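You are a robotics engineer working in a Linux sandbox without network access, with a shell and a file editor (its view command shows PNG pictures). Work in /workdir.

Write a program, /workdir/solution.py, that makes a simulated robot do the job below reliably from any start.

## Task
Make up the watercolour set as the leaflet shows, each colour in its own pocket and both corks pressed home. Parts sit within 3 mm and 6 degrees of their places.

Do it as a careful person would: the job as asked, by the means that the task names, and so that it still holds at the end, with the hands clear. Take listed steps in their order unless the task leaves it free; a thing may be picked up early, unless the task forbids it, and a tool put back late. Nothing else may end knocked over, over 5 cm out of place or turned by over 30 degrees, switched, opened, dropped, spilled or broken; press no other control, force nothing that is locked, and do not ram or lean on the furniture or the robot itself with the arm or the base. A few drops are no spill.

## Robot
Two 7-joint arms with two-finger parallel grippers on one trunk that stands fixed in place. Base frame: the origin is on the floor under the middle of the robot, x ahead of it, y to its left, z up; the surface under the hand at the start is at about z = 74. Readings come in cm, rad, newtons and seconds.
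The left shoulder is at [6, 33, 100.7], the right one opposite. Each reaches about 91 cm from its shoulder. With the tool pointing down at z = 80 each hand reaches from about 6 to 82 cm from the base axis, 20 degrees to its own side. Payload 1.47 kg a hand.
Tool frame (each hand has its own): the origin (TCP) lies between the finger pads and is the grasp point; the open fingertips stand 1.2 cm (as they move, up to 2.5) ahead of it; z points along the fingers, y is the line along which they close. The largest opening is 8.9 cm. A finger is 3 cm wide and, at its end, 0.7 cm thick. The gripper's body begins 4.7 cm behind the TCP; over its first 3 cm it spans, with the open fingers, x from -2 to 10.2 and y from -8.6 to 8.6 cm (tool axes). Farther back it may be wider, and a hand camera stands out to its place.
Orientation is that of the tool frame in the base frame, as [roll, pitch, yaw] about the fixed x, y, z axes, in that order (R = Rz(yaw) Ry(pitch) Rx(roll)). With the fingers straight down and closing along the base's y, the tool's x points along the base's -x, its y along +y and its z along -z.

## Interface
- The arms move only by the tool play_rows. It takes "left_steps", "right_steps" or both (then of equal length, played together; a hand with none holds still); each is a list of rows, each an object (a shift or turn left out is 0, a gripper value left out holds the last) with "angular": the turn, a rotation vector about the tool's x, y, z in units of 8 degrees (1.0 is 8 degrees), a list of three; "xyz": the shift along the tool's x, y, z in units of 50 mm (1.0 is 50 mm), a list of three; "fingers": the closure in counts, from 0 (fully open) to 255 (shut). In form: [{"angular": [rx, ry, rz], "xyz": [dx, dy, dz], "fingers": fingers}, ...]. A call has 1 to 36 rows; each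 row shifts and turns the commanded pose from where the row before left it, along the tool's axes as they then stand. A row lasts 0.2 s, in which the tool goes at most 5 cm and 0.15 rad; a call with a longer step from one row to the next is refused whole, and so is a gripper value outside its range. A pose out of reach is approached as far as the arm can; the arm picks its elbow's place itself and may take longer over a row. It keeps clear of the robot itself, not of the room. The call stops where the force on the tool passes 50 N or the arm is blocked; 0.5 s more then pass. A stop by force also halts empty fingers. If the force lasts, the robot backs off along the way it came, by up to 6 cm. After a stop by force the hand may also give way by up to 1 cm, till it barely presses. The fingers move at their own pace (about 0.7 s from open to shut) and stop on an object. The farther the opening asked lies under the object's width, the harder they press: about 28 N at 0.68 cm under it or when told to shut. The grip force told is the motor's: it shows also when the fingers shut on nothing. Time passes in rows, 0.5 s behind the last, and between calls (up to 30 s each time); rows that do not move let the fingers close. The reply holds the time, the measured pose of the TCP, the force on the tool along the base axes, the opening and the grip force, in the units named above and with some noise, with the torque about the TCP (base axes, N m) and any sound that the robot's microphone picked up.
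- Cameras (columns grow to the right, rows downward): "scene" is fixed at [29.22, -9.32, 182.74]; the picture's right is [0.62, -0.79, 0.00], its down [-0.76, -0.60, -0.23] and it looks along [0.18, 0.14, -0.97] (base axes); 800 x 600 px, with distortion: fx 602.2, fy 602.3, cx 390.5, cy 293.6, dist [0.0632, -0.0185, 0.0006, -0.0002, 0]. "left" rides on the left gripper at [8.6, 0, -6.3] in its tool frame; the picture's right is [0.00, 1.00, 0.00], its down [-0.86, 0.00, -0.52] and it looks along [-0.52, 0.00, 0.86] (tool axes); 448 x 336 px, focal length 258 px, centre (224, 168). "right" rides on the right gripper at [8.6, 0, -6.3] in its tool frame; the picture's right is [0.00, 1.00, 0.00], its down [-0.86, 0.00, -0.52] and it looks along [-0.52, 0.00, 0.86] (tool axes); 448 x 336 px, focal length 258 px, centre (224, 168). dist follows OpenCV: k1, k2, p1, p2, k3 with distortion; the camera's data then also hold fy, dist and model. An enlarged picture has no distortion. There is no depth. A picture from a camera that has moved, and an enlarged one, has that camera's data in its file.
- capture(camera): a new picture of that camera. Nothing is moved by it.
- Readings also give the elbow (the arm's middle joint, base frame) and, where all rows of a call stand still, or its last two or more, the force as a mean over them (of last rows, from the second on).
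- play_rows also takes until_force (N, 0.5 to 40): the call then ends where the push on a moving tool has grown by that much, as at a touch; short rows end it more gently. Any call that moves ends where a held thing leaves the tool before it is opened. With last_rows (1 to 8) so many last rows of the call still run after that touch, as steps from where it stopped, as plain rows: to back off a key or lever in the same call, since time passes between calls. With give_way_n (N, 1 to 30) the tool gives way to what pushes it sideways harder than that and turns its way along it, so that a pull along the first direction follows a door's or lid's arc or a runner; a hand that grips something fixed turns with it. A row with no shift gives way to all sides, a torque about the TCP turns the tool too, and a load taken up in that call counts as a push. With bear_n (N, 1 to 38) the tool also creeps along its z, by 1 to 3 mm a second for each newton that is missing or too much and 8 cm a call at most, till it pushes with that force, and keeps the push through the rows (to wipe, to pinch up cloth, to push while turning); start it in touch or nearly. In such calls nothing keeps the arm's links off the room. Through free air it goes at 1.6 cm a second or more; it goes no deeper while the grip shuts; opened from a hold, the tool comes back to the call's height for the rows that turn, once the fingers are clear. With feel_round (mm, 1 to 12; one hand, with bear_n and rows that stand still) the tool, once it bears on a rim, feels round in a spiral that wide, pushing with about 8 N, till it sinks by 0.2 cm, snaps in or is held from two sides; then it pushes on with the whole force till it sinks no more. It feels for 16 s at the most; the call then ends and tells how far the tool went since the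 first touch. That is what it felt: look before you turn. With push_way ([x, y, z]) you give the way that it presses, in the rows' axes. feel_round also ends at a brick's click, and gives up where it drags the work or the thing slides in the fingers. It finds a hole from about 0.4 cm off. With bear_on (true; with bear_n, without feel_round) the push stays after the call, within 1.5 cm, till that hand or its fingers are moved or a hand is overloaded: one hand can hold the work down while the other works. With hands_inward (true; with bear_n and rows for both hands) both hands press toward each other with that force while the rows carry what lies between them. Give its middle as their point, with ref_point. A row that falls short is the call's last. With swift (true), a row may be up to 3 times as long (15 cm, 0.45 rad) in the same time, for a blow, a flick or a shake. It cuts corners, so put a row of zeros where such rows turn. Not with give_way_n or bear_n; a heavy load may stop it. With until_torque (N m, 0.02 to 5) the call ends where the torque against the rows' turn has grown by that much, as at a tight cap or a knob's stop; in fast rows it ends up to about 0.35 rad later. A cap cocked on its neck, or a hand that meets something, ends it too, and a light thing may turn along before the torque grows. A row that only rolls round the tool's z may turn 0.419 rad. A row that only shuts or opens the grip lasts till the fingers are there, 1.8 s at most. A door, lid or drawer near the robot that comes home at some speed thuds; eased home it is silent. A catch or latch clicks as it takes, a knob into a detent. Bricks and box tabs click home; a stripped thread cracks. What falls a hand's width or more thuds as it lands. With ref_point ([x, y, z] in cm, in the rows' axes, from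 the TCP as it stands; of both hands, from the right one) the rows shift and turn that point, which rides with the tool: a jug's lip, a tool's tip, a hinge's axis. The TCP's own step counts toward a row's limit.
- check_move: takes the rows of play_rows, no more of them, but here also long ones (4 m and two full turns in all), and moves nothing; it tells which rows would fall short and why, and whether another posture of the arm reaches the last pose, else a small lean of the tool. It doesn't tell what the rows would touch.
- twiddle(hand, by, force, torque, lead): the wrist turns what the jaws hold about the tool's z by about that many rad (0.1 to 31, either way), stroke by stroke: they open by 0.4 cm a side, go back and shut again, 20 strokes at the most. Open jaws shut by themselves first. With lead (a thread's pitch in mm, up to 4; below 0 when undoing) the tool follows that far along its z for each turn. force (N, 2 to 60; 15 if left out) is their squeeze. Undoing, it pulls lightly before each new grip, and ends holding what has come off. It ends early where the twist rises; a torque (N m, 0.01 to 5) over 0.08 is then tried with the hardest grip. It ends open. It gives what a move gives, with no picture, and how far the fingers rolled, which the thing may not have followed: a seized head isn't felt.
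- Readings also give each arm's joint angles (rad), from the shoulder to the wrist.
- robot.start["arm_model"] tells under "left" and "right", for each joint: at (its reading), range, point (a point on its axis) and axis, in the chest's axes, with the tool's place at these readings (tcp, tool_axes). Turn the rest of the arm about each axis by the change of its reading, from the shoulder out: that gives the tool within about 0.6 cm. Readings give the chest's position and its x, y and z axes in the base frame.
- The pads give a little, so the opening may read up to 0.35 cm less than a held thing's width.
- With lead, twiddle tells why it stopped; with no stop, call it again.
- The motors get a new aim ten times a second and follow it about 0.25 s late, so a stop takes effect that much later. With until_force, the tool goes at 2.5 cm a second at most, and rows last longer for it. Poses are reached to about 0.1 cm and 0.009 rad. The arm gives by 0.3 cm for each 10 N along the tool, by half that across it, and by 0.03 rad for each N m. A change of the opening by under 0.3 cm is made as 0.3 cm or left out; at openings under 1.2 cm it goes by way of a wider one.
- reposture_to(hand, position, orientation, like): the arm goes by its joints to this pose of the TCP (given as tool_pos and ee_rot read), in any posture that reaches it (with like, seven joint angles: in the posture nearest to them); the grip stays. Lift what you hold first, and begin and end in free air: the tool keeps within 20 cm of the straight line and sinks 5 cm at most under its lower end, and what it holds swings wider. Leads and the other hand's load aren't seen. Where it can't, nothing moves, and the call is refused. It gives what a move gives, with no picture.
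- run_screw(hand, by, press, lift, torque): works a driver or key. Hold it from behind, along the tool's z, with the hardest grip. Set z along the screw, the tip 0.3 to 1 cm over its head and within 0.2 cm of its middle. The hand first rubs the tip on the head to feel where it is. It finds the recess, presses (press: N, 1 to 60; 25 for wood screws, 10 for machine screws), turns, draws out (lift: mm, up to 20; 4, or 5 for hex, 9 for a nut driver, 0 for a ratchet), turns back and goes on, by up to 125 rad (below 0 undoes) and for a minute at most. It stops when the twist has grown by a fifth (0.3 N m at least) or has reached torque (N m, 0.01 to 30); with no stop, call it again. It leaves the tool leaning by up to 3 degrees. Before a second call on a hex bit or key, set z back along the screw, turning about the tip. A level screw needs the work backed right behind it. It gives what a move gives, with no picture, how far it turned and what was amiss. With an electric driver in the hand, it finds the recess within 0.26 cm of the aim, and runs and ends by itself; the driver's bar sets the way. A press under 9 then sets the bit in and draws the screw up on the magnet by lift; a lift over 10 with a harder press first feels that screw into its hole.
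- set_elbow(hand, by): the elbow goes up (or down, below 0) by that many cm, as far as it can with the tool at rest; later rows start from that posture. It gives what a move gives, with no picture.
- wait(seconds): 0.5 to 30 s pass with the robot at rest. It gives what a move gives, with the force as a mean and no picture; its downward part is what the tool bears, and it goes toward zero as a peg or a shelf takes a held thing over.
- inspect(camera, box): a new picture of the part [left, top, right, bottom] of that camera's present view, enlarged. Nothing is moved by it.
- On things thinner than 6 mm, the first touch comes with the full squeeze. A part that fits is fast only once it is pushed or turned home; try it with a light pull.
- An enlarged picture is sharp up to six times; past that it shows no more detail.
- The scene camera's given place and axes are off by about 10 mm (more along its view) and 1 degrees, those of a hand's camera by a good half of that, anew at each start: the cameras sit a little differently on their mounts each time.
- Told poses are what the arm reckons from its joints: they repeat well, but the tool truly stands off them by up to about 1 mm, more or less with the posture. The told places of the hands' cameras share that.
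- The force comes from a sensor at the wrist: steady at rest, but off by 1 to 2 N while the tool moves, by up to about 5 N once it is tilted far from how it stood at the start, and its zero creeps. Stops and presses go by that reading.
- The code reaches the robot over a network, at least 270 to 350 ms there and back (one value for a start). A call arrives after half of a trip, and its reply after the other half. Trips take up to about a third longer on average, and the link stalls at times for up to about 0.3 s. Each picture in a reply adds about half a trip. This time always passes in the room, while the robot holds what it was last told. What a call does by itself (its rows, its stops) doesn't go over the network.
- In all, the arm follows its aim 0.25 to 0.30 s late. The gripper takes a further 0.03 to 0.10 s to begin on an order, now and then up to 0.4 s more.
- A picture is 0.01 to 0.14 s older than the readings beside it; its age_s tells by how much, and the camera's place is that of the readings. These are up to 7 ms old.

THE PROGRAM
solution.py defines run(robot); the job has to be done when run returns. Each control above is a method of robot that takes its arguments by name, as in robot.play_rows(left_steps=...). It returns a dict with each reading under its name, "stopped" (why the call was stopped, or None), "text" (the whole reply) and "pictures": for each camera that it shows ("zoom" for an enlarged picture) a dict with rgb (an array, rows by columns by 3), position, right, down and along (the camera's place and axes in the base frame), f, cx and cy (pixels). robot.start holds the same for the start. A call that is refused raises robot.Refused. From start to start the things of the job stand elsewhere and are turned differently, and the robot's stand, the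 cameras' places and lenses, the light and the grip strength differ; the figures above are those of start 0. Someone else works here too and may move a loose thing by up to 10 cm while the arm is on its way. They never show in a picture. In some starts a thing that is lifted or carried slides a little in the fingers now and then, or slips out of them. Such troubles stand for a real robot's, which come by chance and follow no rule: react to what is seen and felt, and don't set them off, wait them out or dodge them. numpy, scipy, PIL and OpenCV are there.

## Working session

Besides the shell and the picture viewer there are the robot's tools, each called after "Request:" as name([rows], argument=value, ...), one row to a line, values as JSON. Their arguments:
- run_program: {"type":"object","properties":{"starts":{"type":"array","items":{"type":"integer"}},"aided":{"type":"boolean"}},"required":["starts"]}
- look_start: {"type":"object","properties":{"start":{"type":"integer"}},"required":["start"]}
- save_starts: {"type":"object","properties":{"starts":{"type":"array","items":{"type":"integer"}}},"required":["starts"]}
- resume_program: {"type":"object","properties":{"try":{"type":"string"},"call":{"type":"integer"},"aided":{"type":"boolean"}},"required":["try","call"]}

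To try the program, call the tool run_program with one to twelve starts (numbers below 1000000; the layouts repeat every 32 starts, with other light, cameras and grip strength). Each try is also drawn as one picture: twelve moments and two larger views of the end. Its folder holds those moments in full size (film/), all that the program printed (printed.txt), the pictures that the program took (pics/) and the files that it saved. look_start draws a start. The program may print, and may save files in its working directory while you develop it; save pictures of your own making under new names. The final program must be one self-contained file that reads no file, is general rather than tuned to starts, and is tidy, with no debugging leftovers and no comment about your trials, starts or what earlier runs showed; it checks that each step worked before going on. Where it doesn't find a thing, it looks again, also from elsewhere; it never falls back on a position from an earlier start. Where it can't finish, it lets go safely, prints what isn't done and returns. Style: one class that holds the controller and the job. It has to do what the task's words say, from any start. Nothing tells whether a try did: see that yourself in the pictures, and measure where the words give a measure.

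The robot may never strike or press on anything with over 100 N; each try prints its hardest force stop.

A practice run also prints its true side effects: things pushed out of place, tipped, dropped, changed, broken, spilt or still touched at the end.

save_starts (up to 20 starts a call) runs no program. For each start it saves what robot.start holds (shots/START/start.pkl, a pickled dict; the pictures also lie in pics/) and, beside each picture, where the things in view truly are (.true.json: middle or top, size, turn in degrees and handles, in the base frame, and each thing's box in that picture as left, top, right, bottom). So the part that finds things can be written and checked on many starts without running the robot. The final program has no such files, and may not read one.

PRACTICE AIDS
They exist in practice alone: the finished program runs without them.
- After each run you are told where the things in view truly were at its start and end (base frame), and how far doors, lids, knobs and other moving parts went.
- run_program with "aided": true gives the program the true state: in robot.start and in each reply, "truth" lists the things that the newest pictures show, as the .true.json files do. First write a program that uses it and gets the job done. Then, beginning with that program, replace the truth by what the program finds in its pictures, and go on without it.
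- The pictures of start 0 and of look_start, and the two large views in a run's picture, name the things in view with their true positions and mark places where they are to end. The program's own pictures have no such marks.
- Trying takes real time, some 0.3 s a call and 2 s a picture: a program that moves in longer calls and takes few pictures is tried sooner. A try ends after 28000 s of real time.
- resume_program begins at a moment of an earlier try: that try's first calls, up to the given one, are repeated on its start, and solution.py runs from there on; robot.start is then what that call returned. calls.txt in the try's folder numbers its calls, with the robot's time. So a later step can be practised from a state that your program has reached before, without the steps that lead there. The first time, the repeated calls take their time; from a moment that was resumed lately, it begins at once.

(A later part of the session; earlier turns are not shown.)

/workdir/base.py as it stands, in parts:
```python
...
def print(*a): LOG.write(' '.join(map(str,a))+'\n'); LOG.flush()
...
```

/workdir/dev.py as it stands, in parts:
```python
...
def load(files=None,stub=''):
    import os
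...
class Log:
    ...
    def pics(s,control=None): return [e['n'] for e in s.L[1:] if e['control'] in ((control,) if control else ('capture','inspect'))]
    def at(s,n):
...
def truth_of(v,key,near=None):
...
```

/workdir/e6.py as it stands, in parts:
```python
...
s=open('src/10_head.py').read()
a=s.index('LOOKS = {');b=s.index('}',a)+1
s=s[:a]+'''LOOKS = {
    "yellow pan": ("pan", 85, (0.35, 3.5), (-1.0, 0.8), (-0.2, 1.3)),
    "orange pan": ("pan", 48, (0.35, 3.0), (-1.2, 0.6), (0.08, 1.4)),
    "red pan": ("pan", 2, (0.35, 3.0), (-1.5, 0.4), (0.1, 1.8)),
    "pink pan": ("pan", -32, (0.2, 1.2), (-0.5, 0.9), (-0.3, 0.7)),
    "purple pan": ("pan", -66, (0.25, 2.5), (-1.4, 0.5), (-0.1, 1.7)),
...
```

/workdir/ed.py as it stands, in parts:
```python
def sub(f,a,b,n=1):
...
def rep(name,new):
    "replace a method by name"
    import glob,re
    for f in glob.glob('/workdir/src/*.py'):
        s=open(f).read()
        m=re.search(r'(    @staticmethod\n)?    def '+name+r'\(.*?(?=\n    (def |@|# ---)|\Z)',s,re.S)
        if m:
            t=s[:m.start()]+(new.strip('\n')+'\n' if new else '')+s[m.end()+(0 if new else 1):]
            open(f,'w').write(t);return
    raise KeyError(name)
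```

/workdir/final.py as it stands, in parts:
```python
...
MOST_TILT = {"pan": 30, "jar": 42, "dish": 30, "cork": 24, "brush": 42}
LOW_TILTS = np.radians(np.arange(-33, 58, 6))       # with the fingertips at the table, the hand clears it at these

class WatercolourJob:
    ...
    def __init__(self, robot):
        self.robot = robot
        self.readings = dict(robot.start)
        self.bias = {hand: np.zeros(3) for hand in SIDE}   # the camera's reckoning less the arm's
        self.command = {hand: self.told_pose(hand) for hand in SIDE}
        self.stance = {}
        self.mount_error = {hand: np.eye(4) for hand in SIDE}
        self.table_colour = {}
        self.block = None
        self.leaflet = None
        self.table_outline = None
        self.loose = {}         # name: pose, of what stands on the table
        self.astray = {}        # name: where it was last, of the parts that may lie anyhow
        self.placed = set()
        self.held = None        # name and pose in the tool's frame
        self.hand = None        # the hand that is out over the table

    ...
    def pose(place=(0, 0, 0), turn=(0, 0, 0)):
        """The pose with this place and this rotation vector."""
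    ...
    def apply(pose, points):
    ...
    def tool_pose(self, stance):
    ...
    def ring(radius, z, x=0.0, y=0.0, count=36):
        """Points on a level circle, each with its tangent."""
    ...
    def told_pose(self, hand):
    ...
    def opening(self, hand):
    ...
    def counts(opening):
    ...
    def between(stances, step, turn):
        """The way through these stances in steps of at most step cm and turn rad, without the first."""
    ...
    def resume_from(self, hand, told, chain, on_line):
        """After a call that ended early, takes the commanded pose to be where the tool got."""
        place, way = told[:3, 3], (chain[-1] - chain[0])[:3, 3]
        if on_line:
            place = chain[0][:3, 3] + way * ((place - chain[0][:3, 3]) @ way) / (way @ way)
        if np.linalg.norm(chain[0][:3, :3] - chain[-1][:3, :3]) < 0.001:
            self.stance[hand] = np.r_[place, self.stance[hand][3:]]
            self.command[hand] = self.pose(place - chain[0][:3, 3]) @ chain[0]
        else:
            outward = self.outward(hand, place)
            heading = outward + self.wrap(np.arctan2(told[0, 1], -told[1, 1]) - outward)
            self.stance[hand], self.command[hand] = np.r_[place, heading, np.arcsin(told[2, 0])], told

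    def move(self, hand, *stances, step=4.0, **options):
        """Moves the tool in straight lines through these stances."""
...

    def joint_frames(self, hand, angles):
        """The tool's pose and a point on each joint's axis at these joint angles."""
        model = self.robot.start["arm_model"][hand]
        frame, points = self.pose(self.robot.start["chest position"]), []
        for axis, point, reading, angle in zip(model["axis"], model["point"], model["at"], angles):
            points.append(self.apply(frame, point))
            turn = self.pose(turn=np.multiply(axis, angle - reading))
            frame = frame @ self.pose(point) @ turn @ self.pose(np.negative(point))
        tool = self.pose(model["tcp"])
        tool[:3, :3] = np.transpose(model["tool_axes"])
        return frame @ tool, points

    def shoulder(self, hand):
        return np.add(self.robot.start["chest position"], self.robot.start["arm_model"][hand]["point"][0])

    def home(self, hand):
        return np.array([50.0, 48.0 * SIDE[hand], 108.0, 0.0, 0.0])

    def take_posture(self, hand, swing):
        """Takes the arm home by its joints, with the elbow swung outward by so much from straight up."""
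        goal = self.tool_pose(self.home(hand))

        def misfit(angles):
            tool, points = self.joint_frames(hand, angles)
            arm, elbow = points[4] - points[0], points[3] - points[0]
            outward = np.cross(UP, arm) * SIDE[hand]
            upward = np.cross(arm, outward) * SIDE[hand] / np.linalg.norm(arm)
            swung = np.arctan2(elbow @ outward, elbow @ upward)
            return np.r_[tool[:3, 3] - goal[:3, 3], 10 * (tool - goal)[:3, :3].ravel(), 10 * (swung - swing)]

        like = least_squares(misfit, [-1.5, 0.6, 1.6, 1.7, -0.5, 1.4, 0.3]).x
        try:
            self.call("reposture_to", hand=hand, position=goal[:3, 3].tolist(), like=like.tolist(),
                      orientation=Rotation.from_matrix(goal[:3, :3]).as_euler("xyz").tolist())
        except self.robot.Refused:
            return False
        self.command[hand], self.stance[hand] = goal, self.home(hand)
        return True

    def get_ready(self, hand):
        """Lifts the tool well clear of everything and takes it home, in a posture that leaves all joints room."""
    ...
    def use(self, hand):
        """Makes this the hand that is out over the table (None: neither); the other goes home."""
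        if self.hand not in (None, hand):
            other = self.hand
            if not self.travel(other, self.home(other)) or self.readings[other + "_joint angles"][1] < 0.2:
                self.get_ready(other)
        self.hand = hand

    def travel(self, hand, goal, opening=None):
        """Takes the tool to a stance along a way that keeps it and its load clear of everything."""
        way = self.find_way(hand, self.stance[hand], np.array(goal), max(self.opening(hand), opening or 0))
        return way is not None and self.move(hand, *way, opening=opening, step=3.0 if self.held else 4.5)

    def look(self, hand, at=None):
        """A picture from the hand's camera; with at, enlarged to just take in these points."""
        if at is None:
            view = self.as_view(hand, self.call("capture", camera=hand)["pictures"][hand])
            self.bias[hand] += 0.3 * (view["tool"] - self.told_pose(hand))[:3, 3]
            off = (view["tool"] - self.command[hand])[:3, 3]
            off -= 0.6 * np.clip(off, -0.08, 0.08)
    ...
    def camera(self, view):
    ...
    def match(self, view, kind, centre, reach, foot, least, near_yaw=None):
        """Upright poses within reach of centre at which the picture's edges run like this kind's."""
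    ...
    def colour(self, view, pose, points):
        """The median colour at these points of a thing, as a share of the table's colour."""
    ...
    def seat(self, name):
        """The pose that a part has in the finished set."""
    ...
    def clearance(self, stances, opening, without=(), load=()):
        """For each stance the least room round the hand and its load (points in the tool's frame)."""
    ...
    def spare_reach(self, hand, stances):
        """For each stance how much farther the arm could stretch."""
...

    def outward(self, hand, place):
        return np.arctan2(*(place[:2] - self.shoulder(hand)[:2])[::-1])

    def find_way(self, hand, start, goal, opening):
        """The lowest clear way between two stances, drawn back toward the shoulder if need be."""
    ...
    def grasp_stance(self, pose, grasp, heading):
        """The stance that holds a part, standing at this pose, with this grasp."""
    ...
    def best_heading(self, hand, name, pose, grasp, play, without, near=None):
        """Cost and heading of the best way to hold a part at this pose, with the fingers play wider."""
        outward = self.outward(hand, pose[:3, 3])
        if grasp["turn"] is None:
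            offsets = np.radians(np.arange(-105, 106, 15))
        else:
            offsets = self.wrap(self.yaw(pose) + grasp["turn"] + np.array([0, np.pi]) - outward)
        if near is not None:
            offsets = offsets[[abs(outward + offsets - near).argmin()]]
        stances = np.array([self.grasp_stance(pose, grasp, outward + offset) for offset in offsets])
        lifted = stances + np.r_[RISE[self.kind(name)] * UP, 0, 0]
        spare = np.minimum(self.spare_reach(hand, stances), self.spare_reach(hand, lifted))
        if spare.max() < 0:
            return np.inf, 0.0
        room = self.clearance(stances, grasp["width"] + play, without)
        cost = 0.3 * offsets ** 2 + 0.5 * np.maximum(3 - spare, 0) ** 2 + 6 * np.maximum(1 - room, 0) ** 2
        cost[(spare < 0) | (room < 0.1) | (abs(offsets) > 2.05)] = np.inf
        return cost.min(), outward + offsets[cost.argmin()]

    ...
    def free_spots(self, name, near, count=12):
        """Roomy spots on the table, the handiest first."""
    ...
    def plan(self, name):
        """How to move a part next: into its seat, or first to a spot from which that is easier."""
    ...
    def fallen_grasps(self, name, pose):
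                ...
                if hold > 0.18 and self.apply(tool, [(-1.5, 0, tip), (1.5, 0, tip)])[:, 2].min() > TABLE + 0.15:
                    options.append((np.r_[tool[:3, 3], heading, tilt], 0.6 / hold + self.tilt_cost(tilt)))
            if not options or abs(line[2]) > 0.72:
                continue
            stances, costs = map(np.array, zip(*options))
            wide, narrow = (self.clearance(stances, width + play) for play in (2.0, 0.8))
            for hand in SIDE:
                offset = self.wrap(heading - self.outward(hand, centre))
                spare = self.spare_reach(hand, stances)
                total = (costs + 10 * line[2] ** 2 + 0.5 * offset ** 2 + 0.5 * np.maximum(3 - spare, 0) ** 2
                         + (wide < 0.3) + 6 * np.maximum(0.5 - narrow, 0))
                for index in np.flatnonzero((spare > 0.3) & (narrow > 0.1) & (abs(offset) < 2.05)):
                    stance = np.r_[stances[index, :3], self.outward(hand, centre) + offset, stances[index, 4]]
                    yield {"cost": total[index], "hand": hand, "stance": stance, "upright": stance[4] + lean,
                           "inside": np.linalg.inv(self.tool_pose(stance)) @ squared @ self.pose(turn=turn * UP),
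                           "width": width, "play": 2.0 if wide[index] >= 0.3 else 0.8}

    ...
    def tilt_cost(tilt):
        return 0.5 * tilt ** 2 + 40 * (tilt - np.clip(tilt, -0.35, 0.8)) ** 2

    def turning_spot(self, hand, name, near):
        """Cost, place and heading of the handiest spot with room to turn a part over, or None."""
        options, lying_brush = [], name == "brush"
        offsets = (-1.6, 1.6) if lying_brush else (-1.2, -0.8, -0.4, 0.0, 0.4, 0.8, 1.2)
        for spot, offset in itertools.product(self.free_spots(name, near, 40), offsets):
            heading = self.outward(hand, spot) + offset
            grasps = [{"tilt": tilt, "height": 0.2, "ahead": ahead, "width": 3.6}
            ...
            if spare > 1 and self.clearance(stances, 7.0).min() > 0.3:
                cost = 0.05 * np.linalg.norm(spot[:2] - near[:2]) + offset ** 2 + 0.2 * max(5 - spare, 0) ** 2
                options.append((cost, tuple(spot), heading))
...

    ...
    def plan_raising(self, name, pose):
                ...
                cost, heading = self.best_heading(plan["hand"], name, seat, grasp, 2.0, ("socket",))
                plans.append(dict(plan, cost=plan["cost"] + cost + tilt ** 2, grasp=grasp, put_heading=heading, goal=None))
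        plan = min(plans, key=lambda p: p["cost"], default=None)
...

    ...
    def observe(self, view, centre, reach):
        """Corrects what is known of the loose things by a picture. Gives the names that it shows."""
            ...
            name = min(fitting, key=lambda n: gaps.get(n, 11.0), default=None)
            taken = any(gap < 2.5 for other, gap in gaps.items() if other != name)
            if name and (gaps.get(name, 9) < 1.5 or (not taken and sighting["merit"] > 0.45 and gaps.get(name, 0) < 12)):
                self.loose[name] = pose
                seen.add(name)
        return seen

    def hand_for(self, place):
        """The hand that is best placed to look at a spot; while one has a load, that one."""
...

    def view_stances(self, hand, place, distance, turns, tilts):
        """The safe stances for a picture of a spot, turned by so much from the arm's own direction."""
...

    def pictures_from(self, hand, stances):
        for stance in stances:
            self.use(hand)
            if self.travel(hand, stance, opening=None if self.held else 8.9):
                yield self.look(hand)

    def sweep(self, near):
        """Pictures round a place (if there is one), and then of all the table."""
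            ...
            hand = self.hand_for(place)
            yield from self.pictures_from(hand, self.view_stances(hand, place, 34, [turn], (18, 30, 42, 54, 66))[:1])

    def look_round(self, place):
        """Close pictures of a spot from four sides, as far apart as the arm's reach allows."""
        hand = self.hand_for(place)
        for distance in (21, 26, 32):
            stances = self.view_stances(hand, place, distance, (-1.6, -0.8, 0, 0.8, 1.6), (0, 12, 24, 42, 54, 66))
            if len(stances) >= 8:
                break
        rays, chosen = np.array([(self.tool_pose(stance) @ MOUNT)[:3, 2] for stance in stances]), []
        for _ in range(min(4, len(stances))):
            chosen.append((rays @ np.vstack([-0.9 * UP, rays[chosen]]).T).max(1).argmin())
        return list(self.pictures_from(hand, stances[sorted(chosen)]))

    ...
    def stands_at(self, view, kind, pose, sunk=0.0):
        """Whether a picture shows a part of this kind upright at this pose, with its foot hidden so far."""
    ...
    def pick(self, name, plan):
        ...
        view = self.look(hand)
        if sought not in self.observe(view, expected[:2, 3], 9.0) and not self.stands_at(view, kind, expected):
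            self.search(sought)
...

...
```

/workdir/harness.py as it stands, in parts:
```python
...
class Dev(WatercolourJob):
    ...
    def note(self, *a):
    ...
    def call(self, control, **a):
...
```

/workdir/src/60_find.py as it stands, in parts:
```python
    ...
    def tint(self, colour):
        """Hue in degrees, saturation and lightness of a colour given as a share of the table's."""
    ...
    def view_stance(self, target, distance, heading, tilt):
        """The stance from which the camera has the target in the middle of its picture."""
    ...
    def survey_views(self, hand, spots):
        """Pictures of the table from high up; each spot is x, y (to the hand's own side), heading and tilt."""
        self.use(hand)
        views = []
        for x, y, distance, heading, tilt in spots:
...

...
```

```bash
cd /workdir && cat > /tmp/e.py <<'EOF'
from ed import *
sub('10','np.arange(-33, 58, 6)','np.arange(-33, 52, 6)')
sub('20','''        self.stance = {}
''','''        self.stance = {}
        self.home_angles = {}
''')
rep('play','''
    @staticmethod
    def turn_between(a, b):
        """The rotation vector, in the axes of pose a, that leads to pose b."""
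        return Rotation.from_matrix(a[:3, :3].T @ b[:3, :3]).as_rotvec()

    def play(self, hand, poses, opening=None, give=0.4, **options):
        """Plays rows through these poses. Tells whether the call ran through and the tool got within give."""
        start = self.command[hand]
        shift, turn = (np.linalg.inv(start) @ poses[0])[:3, 3], self.turn_between(start, poses[0])
        count = int(max(np.linalg.norm(shift) / 4.9, np.linalg.norm(turn) / 0.145)) + 1
        poses = [start @ self.pose(shift * k / count, turn * k / count) for k in range(1, count)] + poses
        for first in range(0, len(poses), 36):
            chain = [self.command[hand]] + poses[first:first + 36]
            rows = [{"xyz": ((np.linalg.inv(a) @ b)[:3, 3] / 5).tolist(),
                     "angular": (np.degrees(self.turn_between(a, b)) / 8).tolist()} for a, b in itertools.pairwise(chain)]
            if opening is not None:
                rows[0]["fingers"] = self.counts(opening)
            stopped = self.call("play_rows", **{hand + "_steps": rows}, **options)["stopped"]
            told = self.told_pose(hand)
            if stopped or np.linalg.norm(told[:3, 3] - chain[-1][:3, 3]) > give:
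                self.resume_from(hand, told, chain, "until_force" in options and "as was asked" in str(stopped))
                return False
            self.command[hand] = chain[-1]
        return True
''')
sub('40','np.arcsin(told[2, 0])]','np.arctan2(told[2, 0], -told[2, 2])]')
sub('40','''if np.linalg.norm(chain[0][:3, :3] - chain[-1][:3, :3]) < 0.001:''','''if max(np.linalg.norm(self.turn_between(chain[0], pose)) for pose in chain) < 0.001:''')
rep('joint_frames','''
    def joint_frames(self, hand, angles):
        """The tool's pose, and each joint's axis with a point on it, at these joint angles."""
        model = self.robot.start["arm_model"][hand]
        frame, points, axes = self.pose(self.robot.start["chest position"]), [], []
        for axis, point, reading, angle in zip(model["axis"], model["point"], model["at"], angles):
            points.append(self.apply(frame, point))
            axes.append(frame[:3, :3] @ axis)
            turn = self.pose(turn=np.multiply(axis, angle - reading))
            turn[:3, 3] = point - turn[:3, :3] @ point
            frame = frame @ turn
        tool = self.pose(model["tcp"])
        tool[:3, :3] = np.transpose(model["tool_axes"])
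        return frame @ tool, np.array(points), np.array(axes)

    def ease(self, hand, angles, stances):
        """Follows these stances as the arm does, by the least joint motion. Gives the least room that the
        joints keep to their ends, to a folded elbow and to a straight wrist."""
        low, high = np.transpose(self.robot.start["arm_model"][hand]["range"])
        low[5], high[3], least = 0.0, 3.0, np.inf
        for stance in self.between(stances, 3.0, 0.1):
            goal, (tool, points, axes) = self.tool_pose(stance), self.joint_frames(hand, angles)
            slopes = np.vstack([np.cross(axes, tool[:3, 3] - points).T / 100, axes.T])
            error = np.r_[(goal - tool)[:3, 3] / 100, tool[:3, :3] @ self.turn_between(tool, goal)]
            angles = angles + slopes.T @ np.linalg.solve(slopes @ slopes.T + 1e-4 * np.eye(6), error)
            least = min(least, *(angles - low), *(high - angles))
        return least
''')
sub('40','tool, points = self.joint_frames(hand, angles)','tool, points, _ = self.joint_frames(hand, angles)')
sub('40','''        like = least_squares(misfit, [-1.5, 0.6, 1.6, 1.7, -0.5, 1.4, 0.3]).x
''','''        like = self.home_angles[hand] = least_squares(misfit, [-1.5, 0.6, 1.6, 1.7, -0.5, 1.4, 0.3]).x
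''')
rep('use','''
    def use(self, hand, *stances):
        """Makes this the hand that is out over the table (None: neither), in a fit posture for these stances."""
        if self.hand not in (None, hand):
            other = self.hand
            if not self.travel(other, self.home(other)) or self.readings[other + "_joint angles"][1] < 0.2:
                self.get_ready(other)
        self.hand = hand
        if stances and not self.held:
            now = self.ease(hand, self.readings[hand + "_joint angles"], [self.stance[hand], *stances])
            if now < 0.2 and self.ease(hand, self.home_angles[hand], [self.home(hand), *stances]) > now + 0.1:
                self.note("reposture", now)
                self.get_ready(hand)
''')
rep('travel','''
    def travel(self, hand, goal, opening=None):
        """Takes the tool to a stance along a way that keeps it and its load clear of everything."""
        for last_try in (bool(self.held), True):
            way = self.find_way(hand, self.stance[hand], np.array(goal), max(self.opening(hand), opening or 0))
            if way is not None and self.move(hand, *way, opening=opening, step=3.0 if self.held else 4.5):
                return True
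            if last_try:
                return False
            self.get_ready(hand)
''')
sub('40','''            if not self.travel(other, self.home(other)) or self.readings[other + "_joint angles"][1] < 0.2:
''','''            self.travel(other, self.home(other))
            if self.readings[other + "_joint angles"][1] < 0.2:
''')
sub('70','''    def outward(self''','''    def strain(self, hand, stances):
        """For each stance by how much the tool points too far along the forearm, where the wrist loses a freedom."""
        out = stances[:, :2] - self.shoulder(hand)[:2]
        along = np.sin(stances[:, 4]) * np.cos(stances[:, 3] - np.arctan2(out[:, 1], out[:, 0]))
        return np.maximum(along - 0.42 - 0.014 * np.maximum(np.linalg.norm(out, axis=1) - 55, 0), 0)

    def outward(self''')
sub('70','''        cost[(spare < 0) |''','''        cost += 80 * self.strain(hand, stances) ** 2
        cost[(spare < 0) |''')
sub('75','''(spare > 0.3) & (narrow > 0.1) & (abs(offset) < 2.05)):''','''(spare > 0.3) & (narrow > 0.1) & (self.strain(hand, stances) < 0.03)):''')
sub('75','''                spare = self.spare_reach(hand, stances)
''','''                spare = self.spare_reach(hand, stances) if abs(offset) < 2.05 else -np.ones(len(stances))
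''')
sub('75','''        options, lying_brush = [], name == "brush"
        offsets = (-1.6, 1.6) if lying_brush else (-1.2, -0.8, -0.4, 0.0, 0.4, 0.8, 1.2)
        for spot, offset in itertools.product(self.free_spots(name, near, 40), offsets):''','''        options, lying_brush = [], name == "brush"
        for spot, offset in itertools.product(self.free_spots(name, near, 60), (-1.7, -1.45, -1.2, 1.2, 1.45, 1.7)):''')
sub('75','''+ offset ** 2 + 0.2 * max(5 - spare, 0) ** 2''','''+ abs(abs(offset) - 1.45) + 0.2 * max(5 - spare, 0) ** 2''')
sub('75','np.clip(tilt, -0.35, 0.8)','np.clip(tilt, -0.4, 0.75)')
sub('75','''cost + tilt ** 2, grasp''','''cost + 2 * tilt ** 2, grasp''')
rep('view_stances','''
    def view_stances(self, hand, place, distance, turns):
        """For each turn from the arm's own direction the safe stance for a picture of a spot with the least tilt."""
        chosen = []
        for turn in turns:
            stances = np.array([self.view_stance(place, distance, self.outward(hand, place) + turn, tilt)
                                for tilt in np.radians(np.arange(0 if distance < 30 else 18, 67, 6))])
            safe = (self.spare_reach(hand, stances) > 1.5) & (self.clearance(stances, 8.9) > 2.5)
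            chosen += list(stances[safe & (self.strain(hand, stances) < 0.03)][:1])
        return chosen
''')
rep('pictures_from','''
    def pictures_from(self, hand, stances):
        for stance in stances:
            self.use(hand, stance)
            if self.travel(hand, stance, opening=None if self.held else 8.9):
                yield self.look(hand)
''')
sub('80','self.view_stances(hand, place, 34, [turn], (18, 30, 42, 54, 66))[:1])','self.view_stances(hand, place, 34, [turn]))')
rep('look_round','''
    def look_round(self, place):
        """Close pictures of a spot from four sides, as far as the arm's reach allows."""
        hand = self.hand_for(place)
        options = [self.view_stances(hand, place, distance, (-1.7, -0.6, 0.6, 1.7)) for distance in (21, 25, 29)]
        stances = max(options, key=len)
        if len(stances) < 3:
            stances = max((self.view_stances(hand, place, d, (-0.9, -0.45, 0, 0.45, 0.9)) for d in (21, 25, 29)), key=len)
        return list(self.pictures_from(hand, sorted(stances, key=lambda s: abs(s[3] - self.stance[hand][3]))[::-1][:1] and stances))
''')
sub('80','''sorted(stances, key=lambda s: abs(s[3] - self.stance[hand][3]))[::-1][:1] and stances))''','''stances))''')
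sub('80','''        self.use(hand)
        if not self.travel(hand, above, grasp''','''        target = self.seat(name) if plan["goal"] is None else plan["goal"]
        self.use(hand, above, self.grasp_stance(target, grasp, plan["put_heading"]))
        if not self.travel(hand, above, grasp''')
sub('80','''        self.use(hand)
        if (self.travel(hand, plan["stance"]''','''        goal = plan["goal"]
        self.use(hand, plan["stance"], self.grasp_stance(self.seat(name), plan["grasp"], plan["put_heading"]) if goal is None else goal)
        if (self.travel(hand, plan["stance"]''')
sub('80','''        if sought not in self.observe(view, expected[:2, 3], 9.0) and not self.stands_at(view, kind, expected):''','''        seen = self.observe(view, expected[:2, 3], 9.0)
        if sought not in seen and not (sought in self.loose and self.stands_at(view, kind, expected)):''')
sub('80','''            taken = any(gap < 2.5 for other, gap in gaps.items() if other != name)
            if name and (gaps.get(name, 9) < 1.5 or (not taken and sighting["merit"] > 0.45 and gaps.get(name, 0) < 12)):
                self.loose[name] = pose
''','''            rivals = [other for other, gap in gaps.items() if other != name and gap < 2.5]
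            clear = sighting["score"] > (0.55 if name == "holder" else 0.7) and seen.isdisjoint(rivals)
            if name and (gaps.get(name, 9) < 1.5 or (clear and gaps.get(name, 0) < 12)):
                self.loose = {other: known for other, known in self.loose.items() if other not in rivals}
                self.loose[name] = pose
''')
EOF
python3 /tmp/e.py; cat > t39.py <<'EOF'
from dev import *
m=load()
for run in ('011_start4','010_start1','010_start17','012_start18','014_start0'):
    G=Log(run,m);P=G.pics();J,_=G.at(P[18])
    for key in ('teal','grey'):
      rows=[]
      for n in P[:18]:
        v=G.at(n)[1];t=truth_of(v,key)
        if not t: continue
        c=np.array(t['centre'])
        for sc,p in J.match(v,'jar',c[:2],2.5,74,0.6)[:1]:
            to=(J.camera(v)-p)[:2,3];to/=np.linalg.norm(to)
            z=[J.tint(J.colour(v,p,J.ring(r,4.0))) for r in (1.58,0.7)]
            rows.append(np.array(z).ravel())
      rows=np.array(rows);print(run,key,len(rows));o=rows[np.argsort(rows[:,1] if key=='teal' else -rows[:,4])][:2];print(o, 'sat2 range',rows[:,4].min(),rows[:,4].max())
EOF
python3 t39.py
```

```text
011_start4 teal 5
[[-121.49    0.14    0.58  171.96    0.45   -1.23]
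 [-123.97    0.2     0.49 -121.14    0.17    0.5 ]] sat2 range 0.1715373 0.8481102
011_start4 grey 4
[[-109.07    0.09    0.22 -106.1     0.1    -0.78]
 [-109.93    0.1     0.17 -107.11    0.1    -0.76]] sat2 range 0.065065846 0.100416206
010_start1 teal 6
[[139.56   0.08   0.36 172.25   0.58  -1.16]
 [167.13   0.31   0.04 170.9    0.81  -1.3 ]] sat2 range 0.27047297 0.81959045
010_start1 grey 6
[[34.51  0.07 -0.17 46.24  0.12 -1.3 ]
 [15.48  0.03  0.19 39.88  0.11 -1.  ]] sat2 range 0.046282843 0.12329077
010_start17 teal 8
[[-117.14    0.04    0.36  124.37    0.16   -0.87]
 [-153.11    0.14    0.36  177.19    0.59   -1.19]] sat2 range 0.15500718 0.68371904
010_start17 grey 13
[[65.56  0.02 -0.05 60.69  0.18 -1.46]
 [55.82  0.09  0.04 43.8   0.17 -1.38]] sat2 range 0.010616698 0.18468308
012_start18 teal 12
[[-123.38    0.16    0.66 -127.5     0.1     0.14]
 [-122.72    0.18    0.65 -176.95    0.88   -1.13]] sat2 range 0.10143977 0.9075034
012_start18 grey 4
[[-107.94    0.07    0.14  -89.9     0.05   -0.77]
 [-108.94    0.08    0.48  -46.77    0.03   -0.6 ]] sat2 range 0.026220532 0.04516164
014_start0 teal 11
[[176.93   0.32   0.   170.55   0.45  -1.06]
 [179.31   0.39   0.04 172.     0.46  -1.04]] sat2 range 0.44999924 0.8911591
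014_start0 grey 3
[[-117.53    0.1     0.66   58.06    0.06   -0.94]
 [-103.64    0.06    0.51    5.32    0.02   -0.86]] sat2 range 0.012003283 0.057048783
```

```bash
cd /workdir && ls -la src && wc -l src/*.py && cat build.sh && cat src/10_head.py src/20_init.py
```

```text
total 120
drwxr-xr-x 2 agent agent  4096 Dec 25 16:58 .
drwxr-xr-x 9 agent agent  4096 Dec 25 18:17 ..
-rw-r--r-- 1 agent agent  3953 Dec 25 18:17 10_head.py
-rw-r--r-- 1 agent agent   954 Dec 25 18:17 20_init.py
-rw-r--r-- 1 agent agent  6148 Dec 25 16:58 30_geom.py
-rw-r--r-- 1 agent agent 10637 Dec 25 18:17 40_motion.py
-rw-r--r-- 1 agent agent  9014 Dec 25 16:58 50_vision.py
-rw-r--r-- 1 agent agent 14528 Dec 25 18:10 60_find.py
-rw-r--r-- 1 agent agent 11121 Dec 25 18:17 70_plan.py
-rw-r--r-- 1 agent agent 14161 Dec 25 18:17 75_fallen.py
-rw-r--r-- 1 agent agent 24149 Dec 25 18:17 80_job.py
-rw-r--r-- 1 agent agent    50 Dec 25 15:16 90_run.py
   87 src/10_head.py
   22 src/20_init.py
  127 src/30_geom.py
  196 src/40_motion.py
  151 src/50_vision.py
  253 src/60_find.py
  182 src/70_plan.py
  218 src/75_fallen.py
  445 src/80_job.py
    4 src/90_run.py
 1685 total
#!/bin/bash
cd /workdir; cat src/*.py > final.py
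if [ "$1" = final ]; then cp final.py solution.py; else cat final.py harness.py $1 > solution.py; fi
python3 -m py_compile solution.py
"""Makes up the watercolour set as its leaflet shows.

Lengths are in cm, angles in rad. A pose is a 4 x 4 matrix in the base frame. A thing's own frame
has its origin in the middle of its foot. A stance (x, y, z, heading, tilt) is a pose of a tool:
the hand camera lies toward the heading, and the tilt swings the fingers that way.
"""
import itertools

import cv2
import numpy as np
from scipy.optimize import least_squares
from scipy.spatial.transform import Rotation

TABLE = 74.0
SIDE = {"left": 1, "right": -1}
UP = np.array([0.0, 0.0, 1.0])

# The hand camera in its tool's frame: right, down, along and place.
MOUNT = np.array([[0, -0.85628, -0.51651, 8.6], [1, 0, 0, 0], [0, -0.51651, 0.85628, -6.3], [0, 0, 0, 1]])

# Per kind: half length, half width, corner radius and height of the body.
BODY = {
    "pan": (1.3, 1.8, 0.0, 1.8),
    "jar": (1.9, 1.9, 1.9, 4.0),
    "cork": (1.62, 1.62, 1.62, 2.1),
    "dish": (2.6, 2.6, 2.6, 1.9),
    "brush": (0.6, 0.6, 0.6, 12.6),
    "holder": (3.0, 3.0, 0.0, 3.0),
    "socket": (1.0, 1.0, 1.0, 1.6),
    "block": (15.0, 7.0, 0.0, 2.6),
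}

# The round parts as stacks of cylinders: radius, lower end and upper end.
CYLINDERS = {
    "jar": ((1.88, 0.0, 3.9),),
    "cork": ((1.33, 0.0, 0.9), (1.59, 0.9, 2.1)),
    "dish": ((2.6, 0.0, 1.9),),
    "brush": ((0.58, 0.0, 9.6), (0.5, 9.6, 11.2)),
}

# The leaflet's steps in their order: each part's kind and where its foot belongs on the block.
PARTS = {
    "yellow pan": ("pan", (-11.6, 3.4, 1.8)),
    "orange pan": ("pan", (-7.6, 3.4, 1.8)),
    "red pan": ("pan", (-3.6, 3.4, 1.8)),
    "pink pan": ("pan", (0.4, 3.4, 1.8)),
    "purple pan": ("pan", (-11.6, -3.4, 1.8)),
    "blue pan": ("pan", (-7.6, -3.4, 1.8)),
    "green pan": ("pan", (-3.6, -3.4, 1.8)),
    "black pan": ("pan", (0.4, -3.4, 1.8)),
    "teal jar": ("jar", (5.6, 3.6, 1.8)),
    "grey jar": ("jar", (11.6, 3.6, 1.8)),
    "first cork": ("cork", (5.6, 3.6, 4.9)),
    "second cork": ("cork", (11.6, 3.6, 4.9)),
    "dish": ("dish", (6.4, -3.6, 1.8)),
    "brush": ("brush", (12.4, -3.6, 1.8)),
}
CORKED = {"first cork": "teal jar", "second cork": "grey jar"}

# What a thing's top looks like beside the table: its kind, hue in degrees (None: no hue), and the
# bounds of its saturation, its lightness and how much lighter its second zone is (natural logs).
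LOOKS = {
    "yellow pan": ("pan", 85, (0.35, 3.5), (-1.0, 0.8), (-0.2, 1.3)),
    "orange pan": ("pan", 48, (0.35, 3.0), (-1.2, 0.6), (0.08, 1.4)),
    "red pan": ("pan", 2, (0.35, 3.0), (-1.5, 0.4), (0.1, 1.8)),
    "pink pan": ("pan", -32, (0.2, 1.2), (-0.5, 0.9), (-0.3, 0.7)),
    "purple pan": ("pan", -66, (0.25, 2.5), (-1.4, 0.5), (-0.1, 1.7)),
    "blue pan": ("pan", -108, (0.3, 2.5), (-1.4, 0.5), (0.0, 1.7)),
    "green pan": ("pan", 145, (0.3, 3.0), (-1.4, 0.4), (0.1, 1.7)),
    "black pan": ("pan", None, (0.0, 0.2), (-2.0, 0.1), (0.2, 2.4)),
    "teal jar": ("jar", 180, (0.12, 2.0), (-1.2, 0.7), (-2.6, -0.25)),
    "grey jar": ("jar", None, (0.0, 0.18), (-0.9, 0.8), (-2.6, -0.25)),
    "cork": ("cork", 61, (0.27, 1.1), (-0.8, 0.6), (-0.5, 0.7)),
    "dish": ("dish", None, (0.0, 0.18), (-0.25, 1.0), (-1.2, -0.06)),
    "holder": ("holder", 48, (0.0, 0.45), (-1.0, 0.4), (-2.4, -0.1)),
    "block": ("block", 53, (0.28, 1.1), (-1.0, 0.6), (-1.0, 1.0)),
}

# The leaflet's board: half its width, its height, and how far it leans back for each cm up.
LEAFLET_HALF, LEAFLET_HEIGHT, LEAFLET_LEAN = 21.0, 26.5, 0.505

ARM_LENGTH = 64.6       # shoulder to wrist, all but stretched
POCKET_DEPTH = {"pan": 0.8, "jar": 0.8, "dish": 0.8, "cork": 0.9, "brush": 2.4}
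GRIP_HEIGHT = {"pan": 0.95, "jar": 1.6, "dish": 0.95, "cork": 1.1, "brush": 6.4}
RISE = {"pan": 5.0, "jar": 5.0, "dish": 5.0, "cork": 5.0, "brush": 8.0}
MOST_TILT = {"pan": 30, "jar": 42, "dish": 30, "cork": 24, "brush": 42}
LOW_TILTS = np.radians(np.arange(-33, 52, 6))       # with the fingertips at the table, the hand clears it at these


class WatercolourJob:
    """Finds the parts with the hand cameras and puts them into the block, one at a time."""

    def __init__(self, robot):
        self.robot = robot
        self.readings = dict(robot.start)
        self.bias = {hand: np.zeros(3) for hand in SIDE}   # the camera's reckoning less the arm's
        self.command = {hand: self.told_pose(hand) for hand in SIDE}
        self.stance = {}
        self.home_angles = {}
        self.mount_error = {hand: np.eye(4) for hand in SIDE}
        self.table_colour = {}
        self.block = None
        self.leaflet = None
        self.table_outline = None
        self.loose = {}         # name: pose, of what stands on the table
        self.astray = {}        # name: where it was last, of the parts that may lie anyhow
        self.placed = set()
        self.held = None        # name and pose in the tool's frame
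        self.hand = None        # the hand that is out over the table
```

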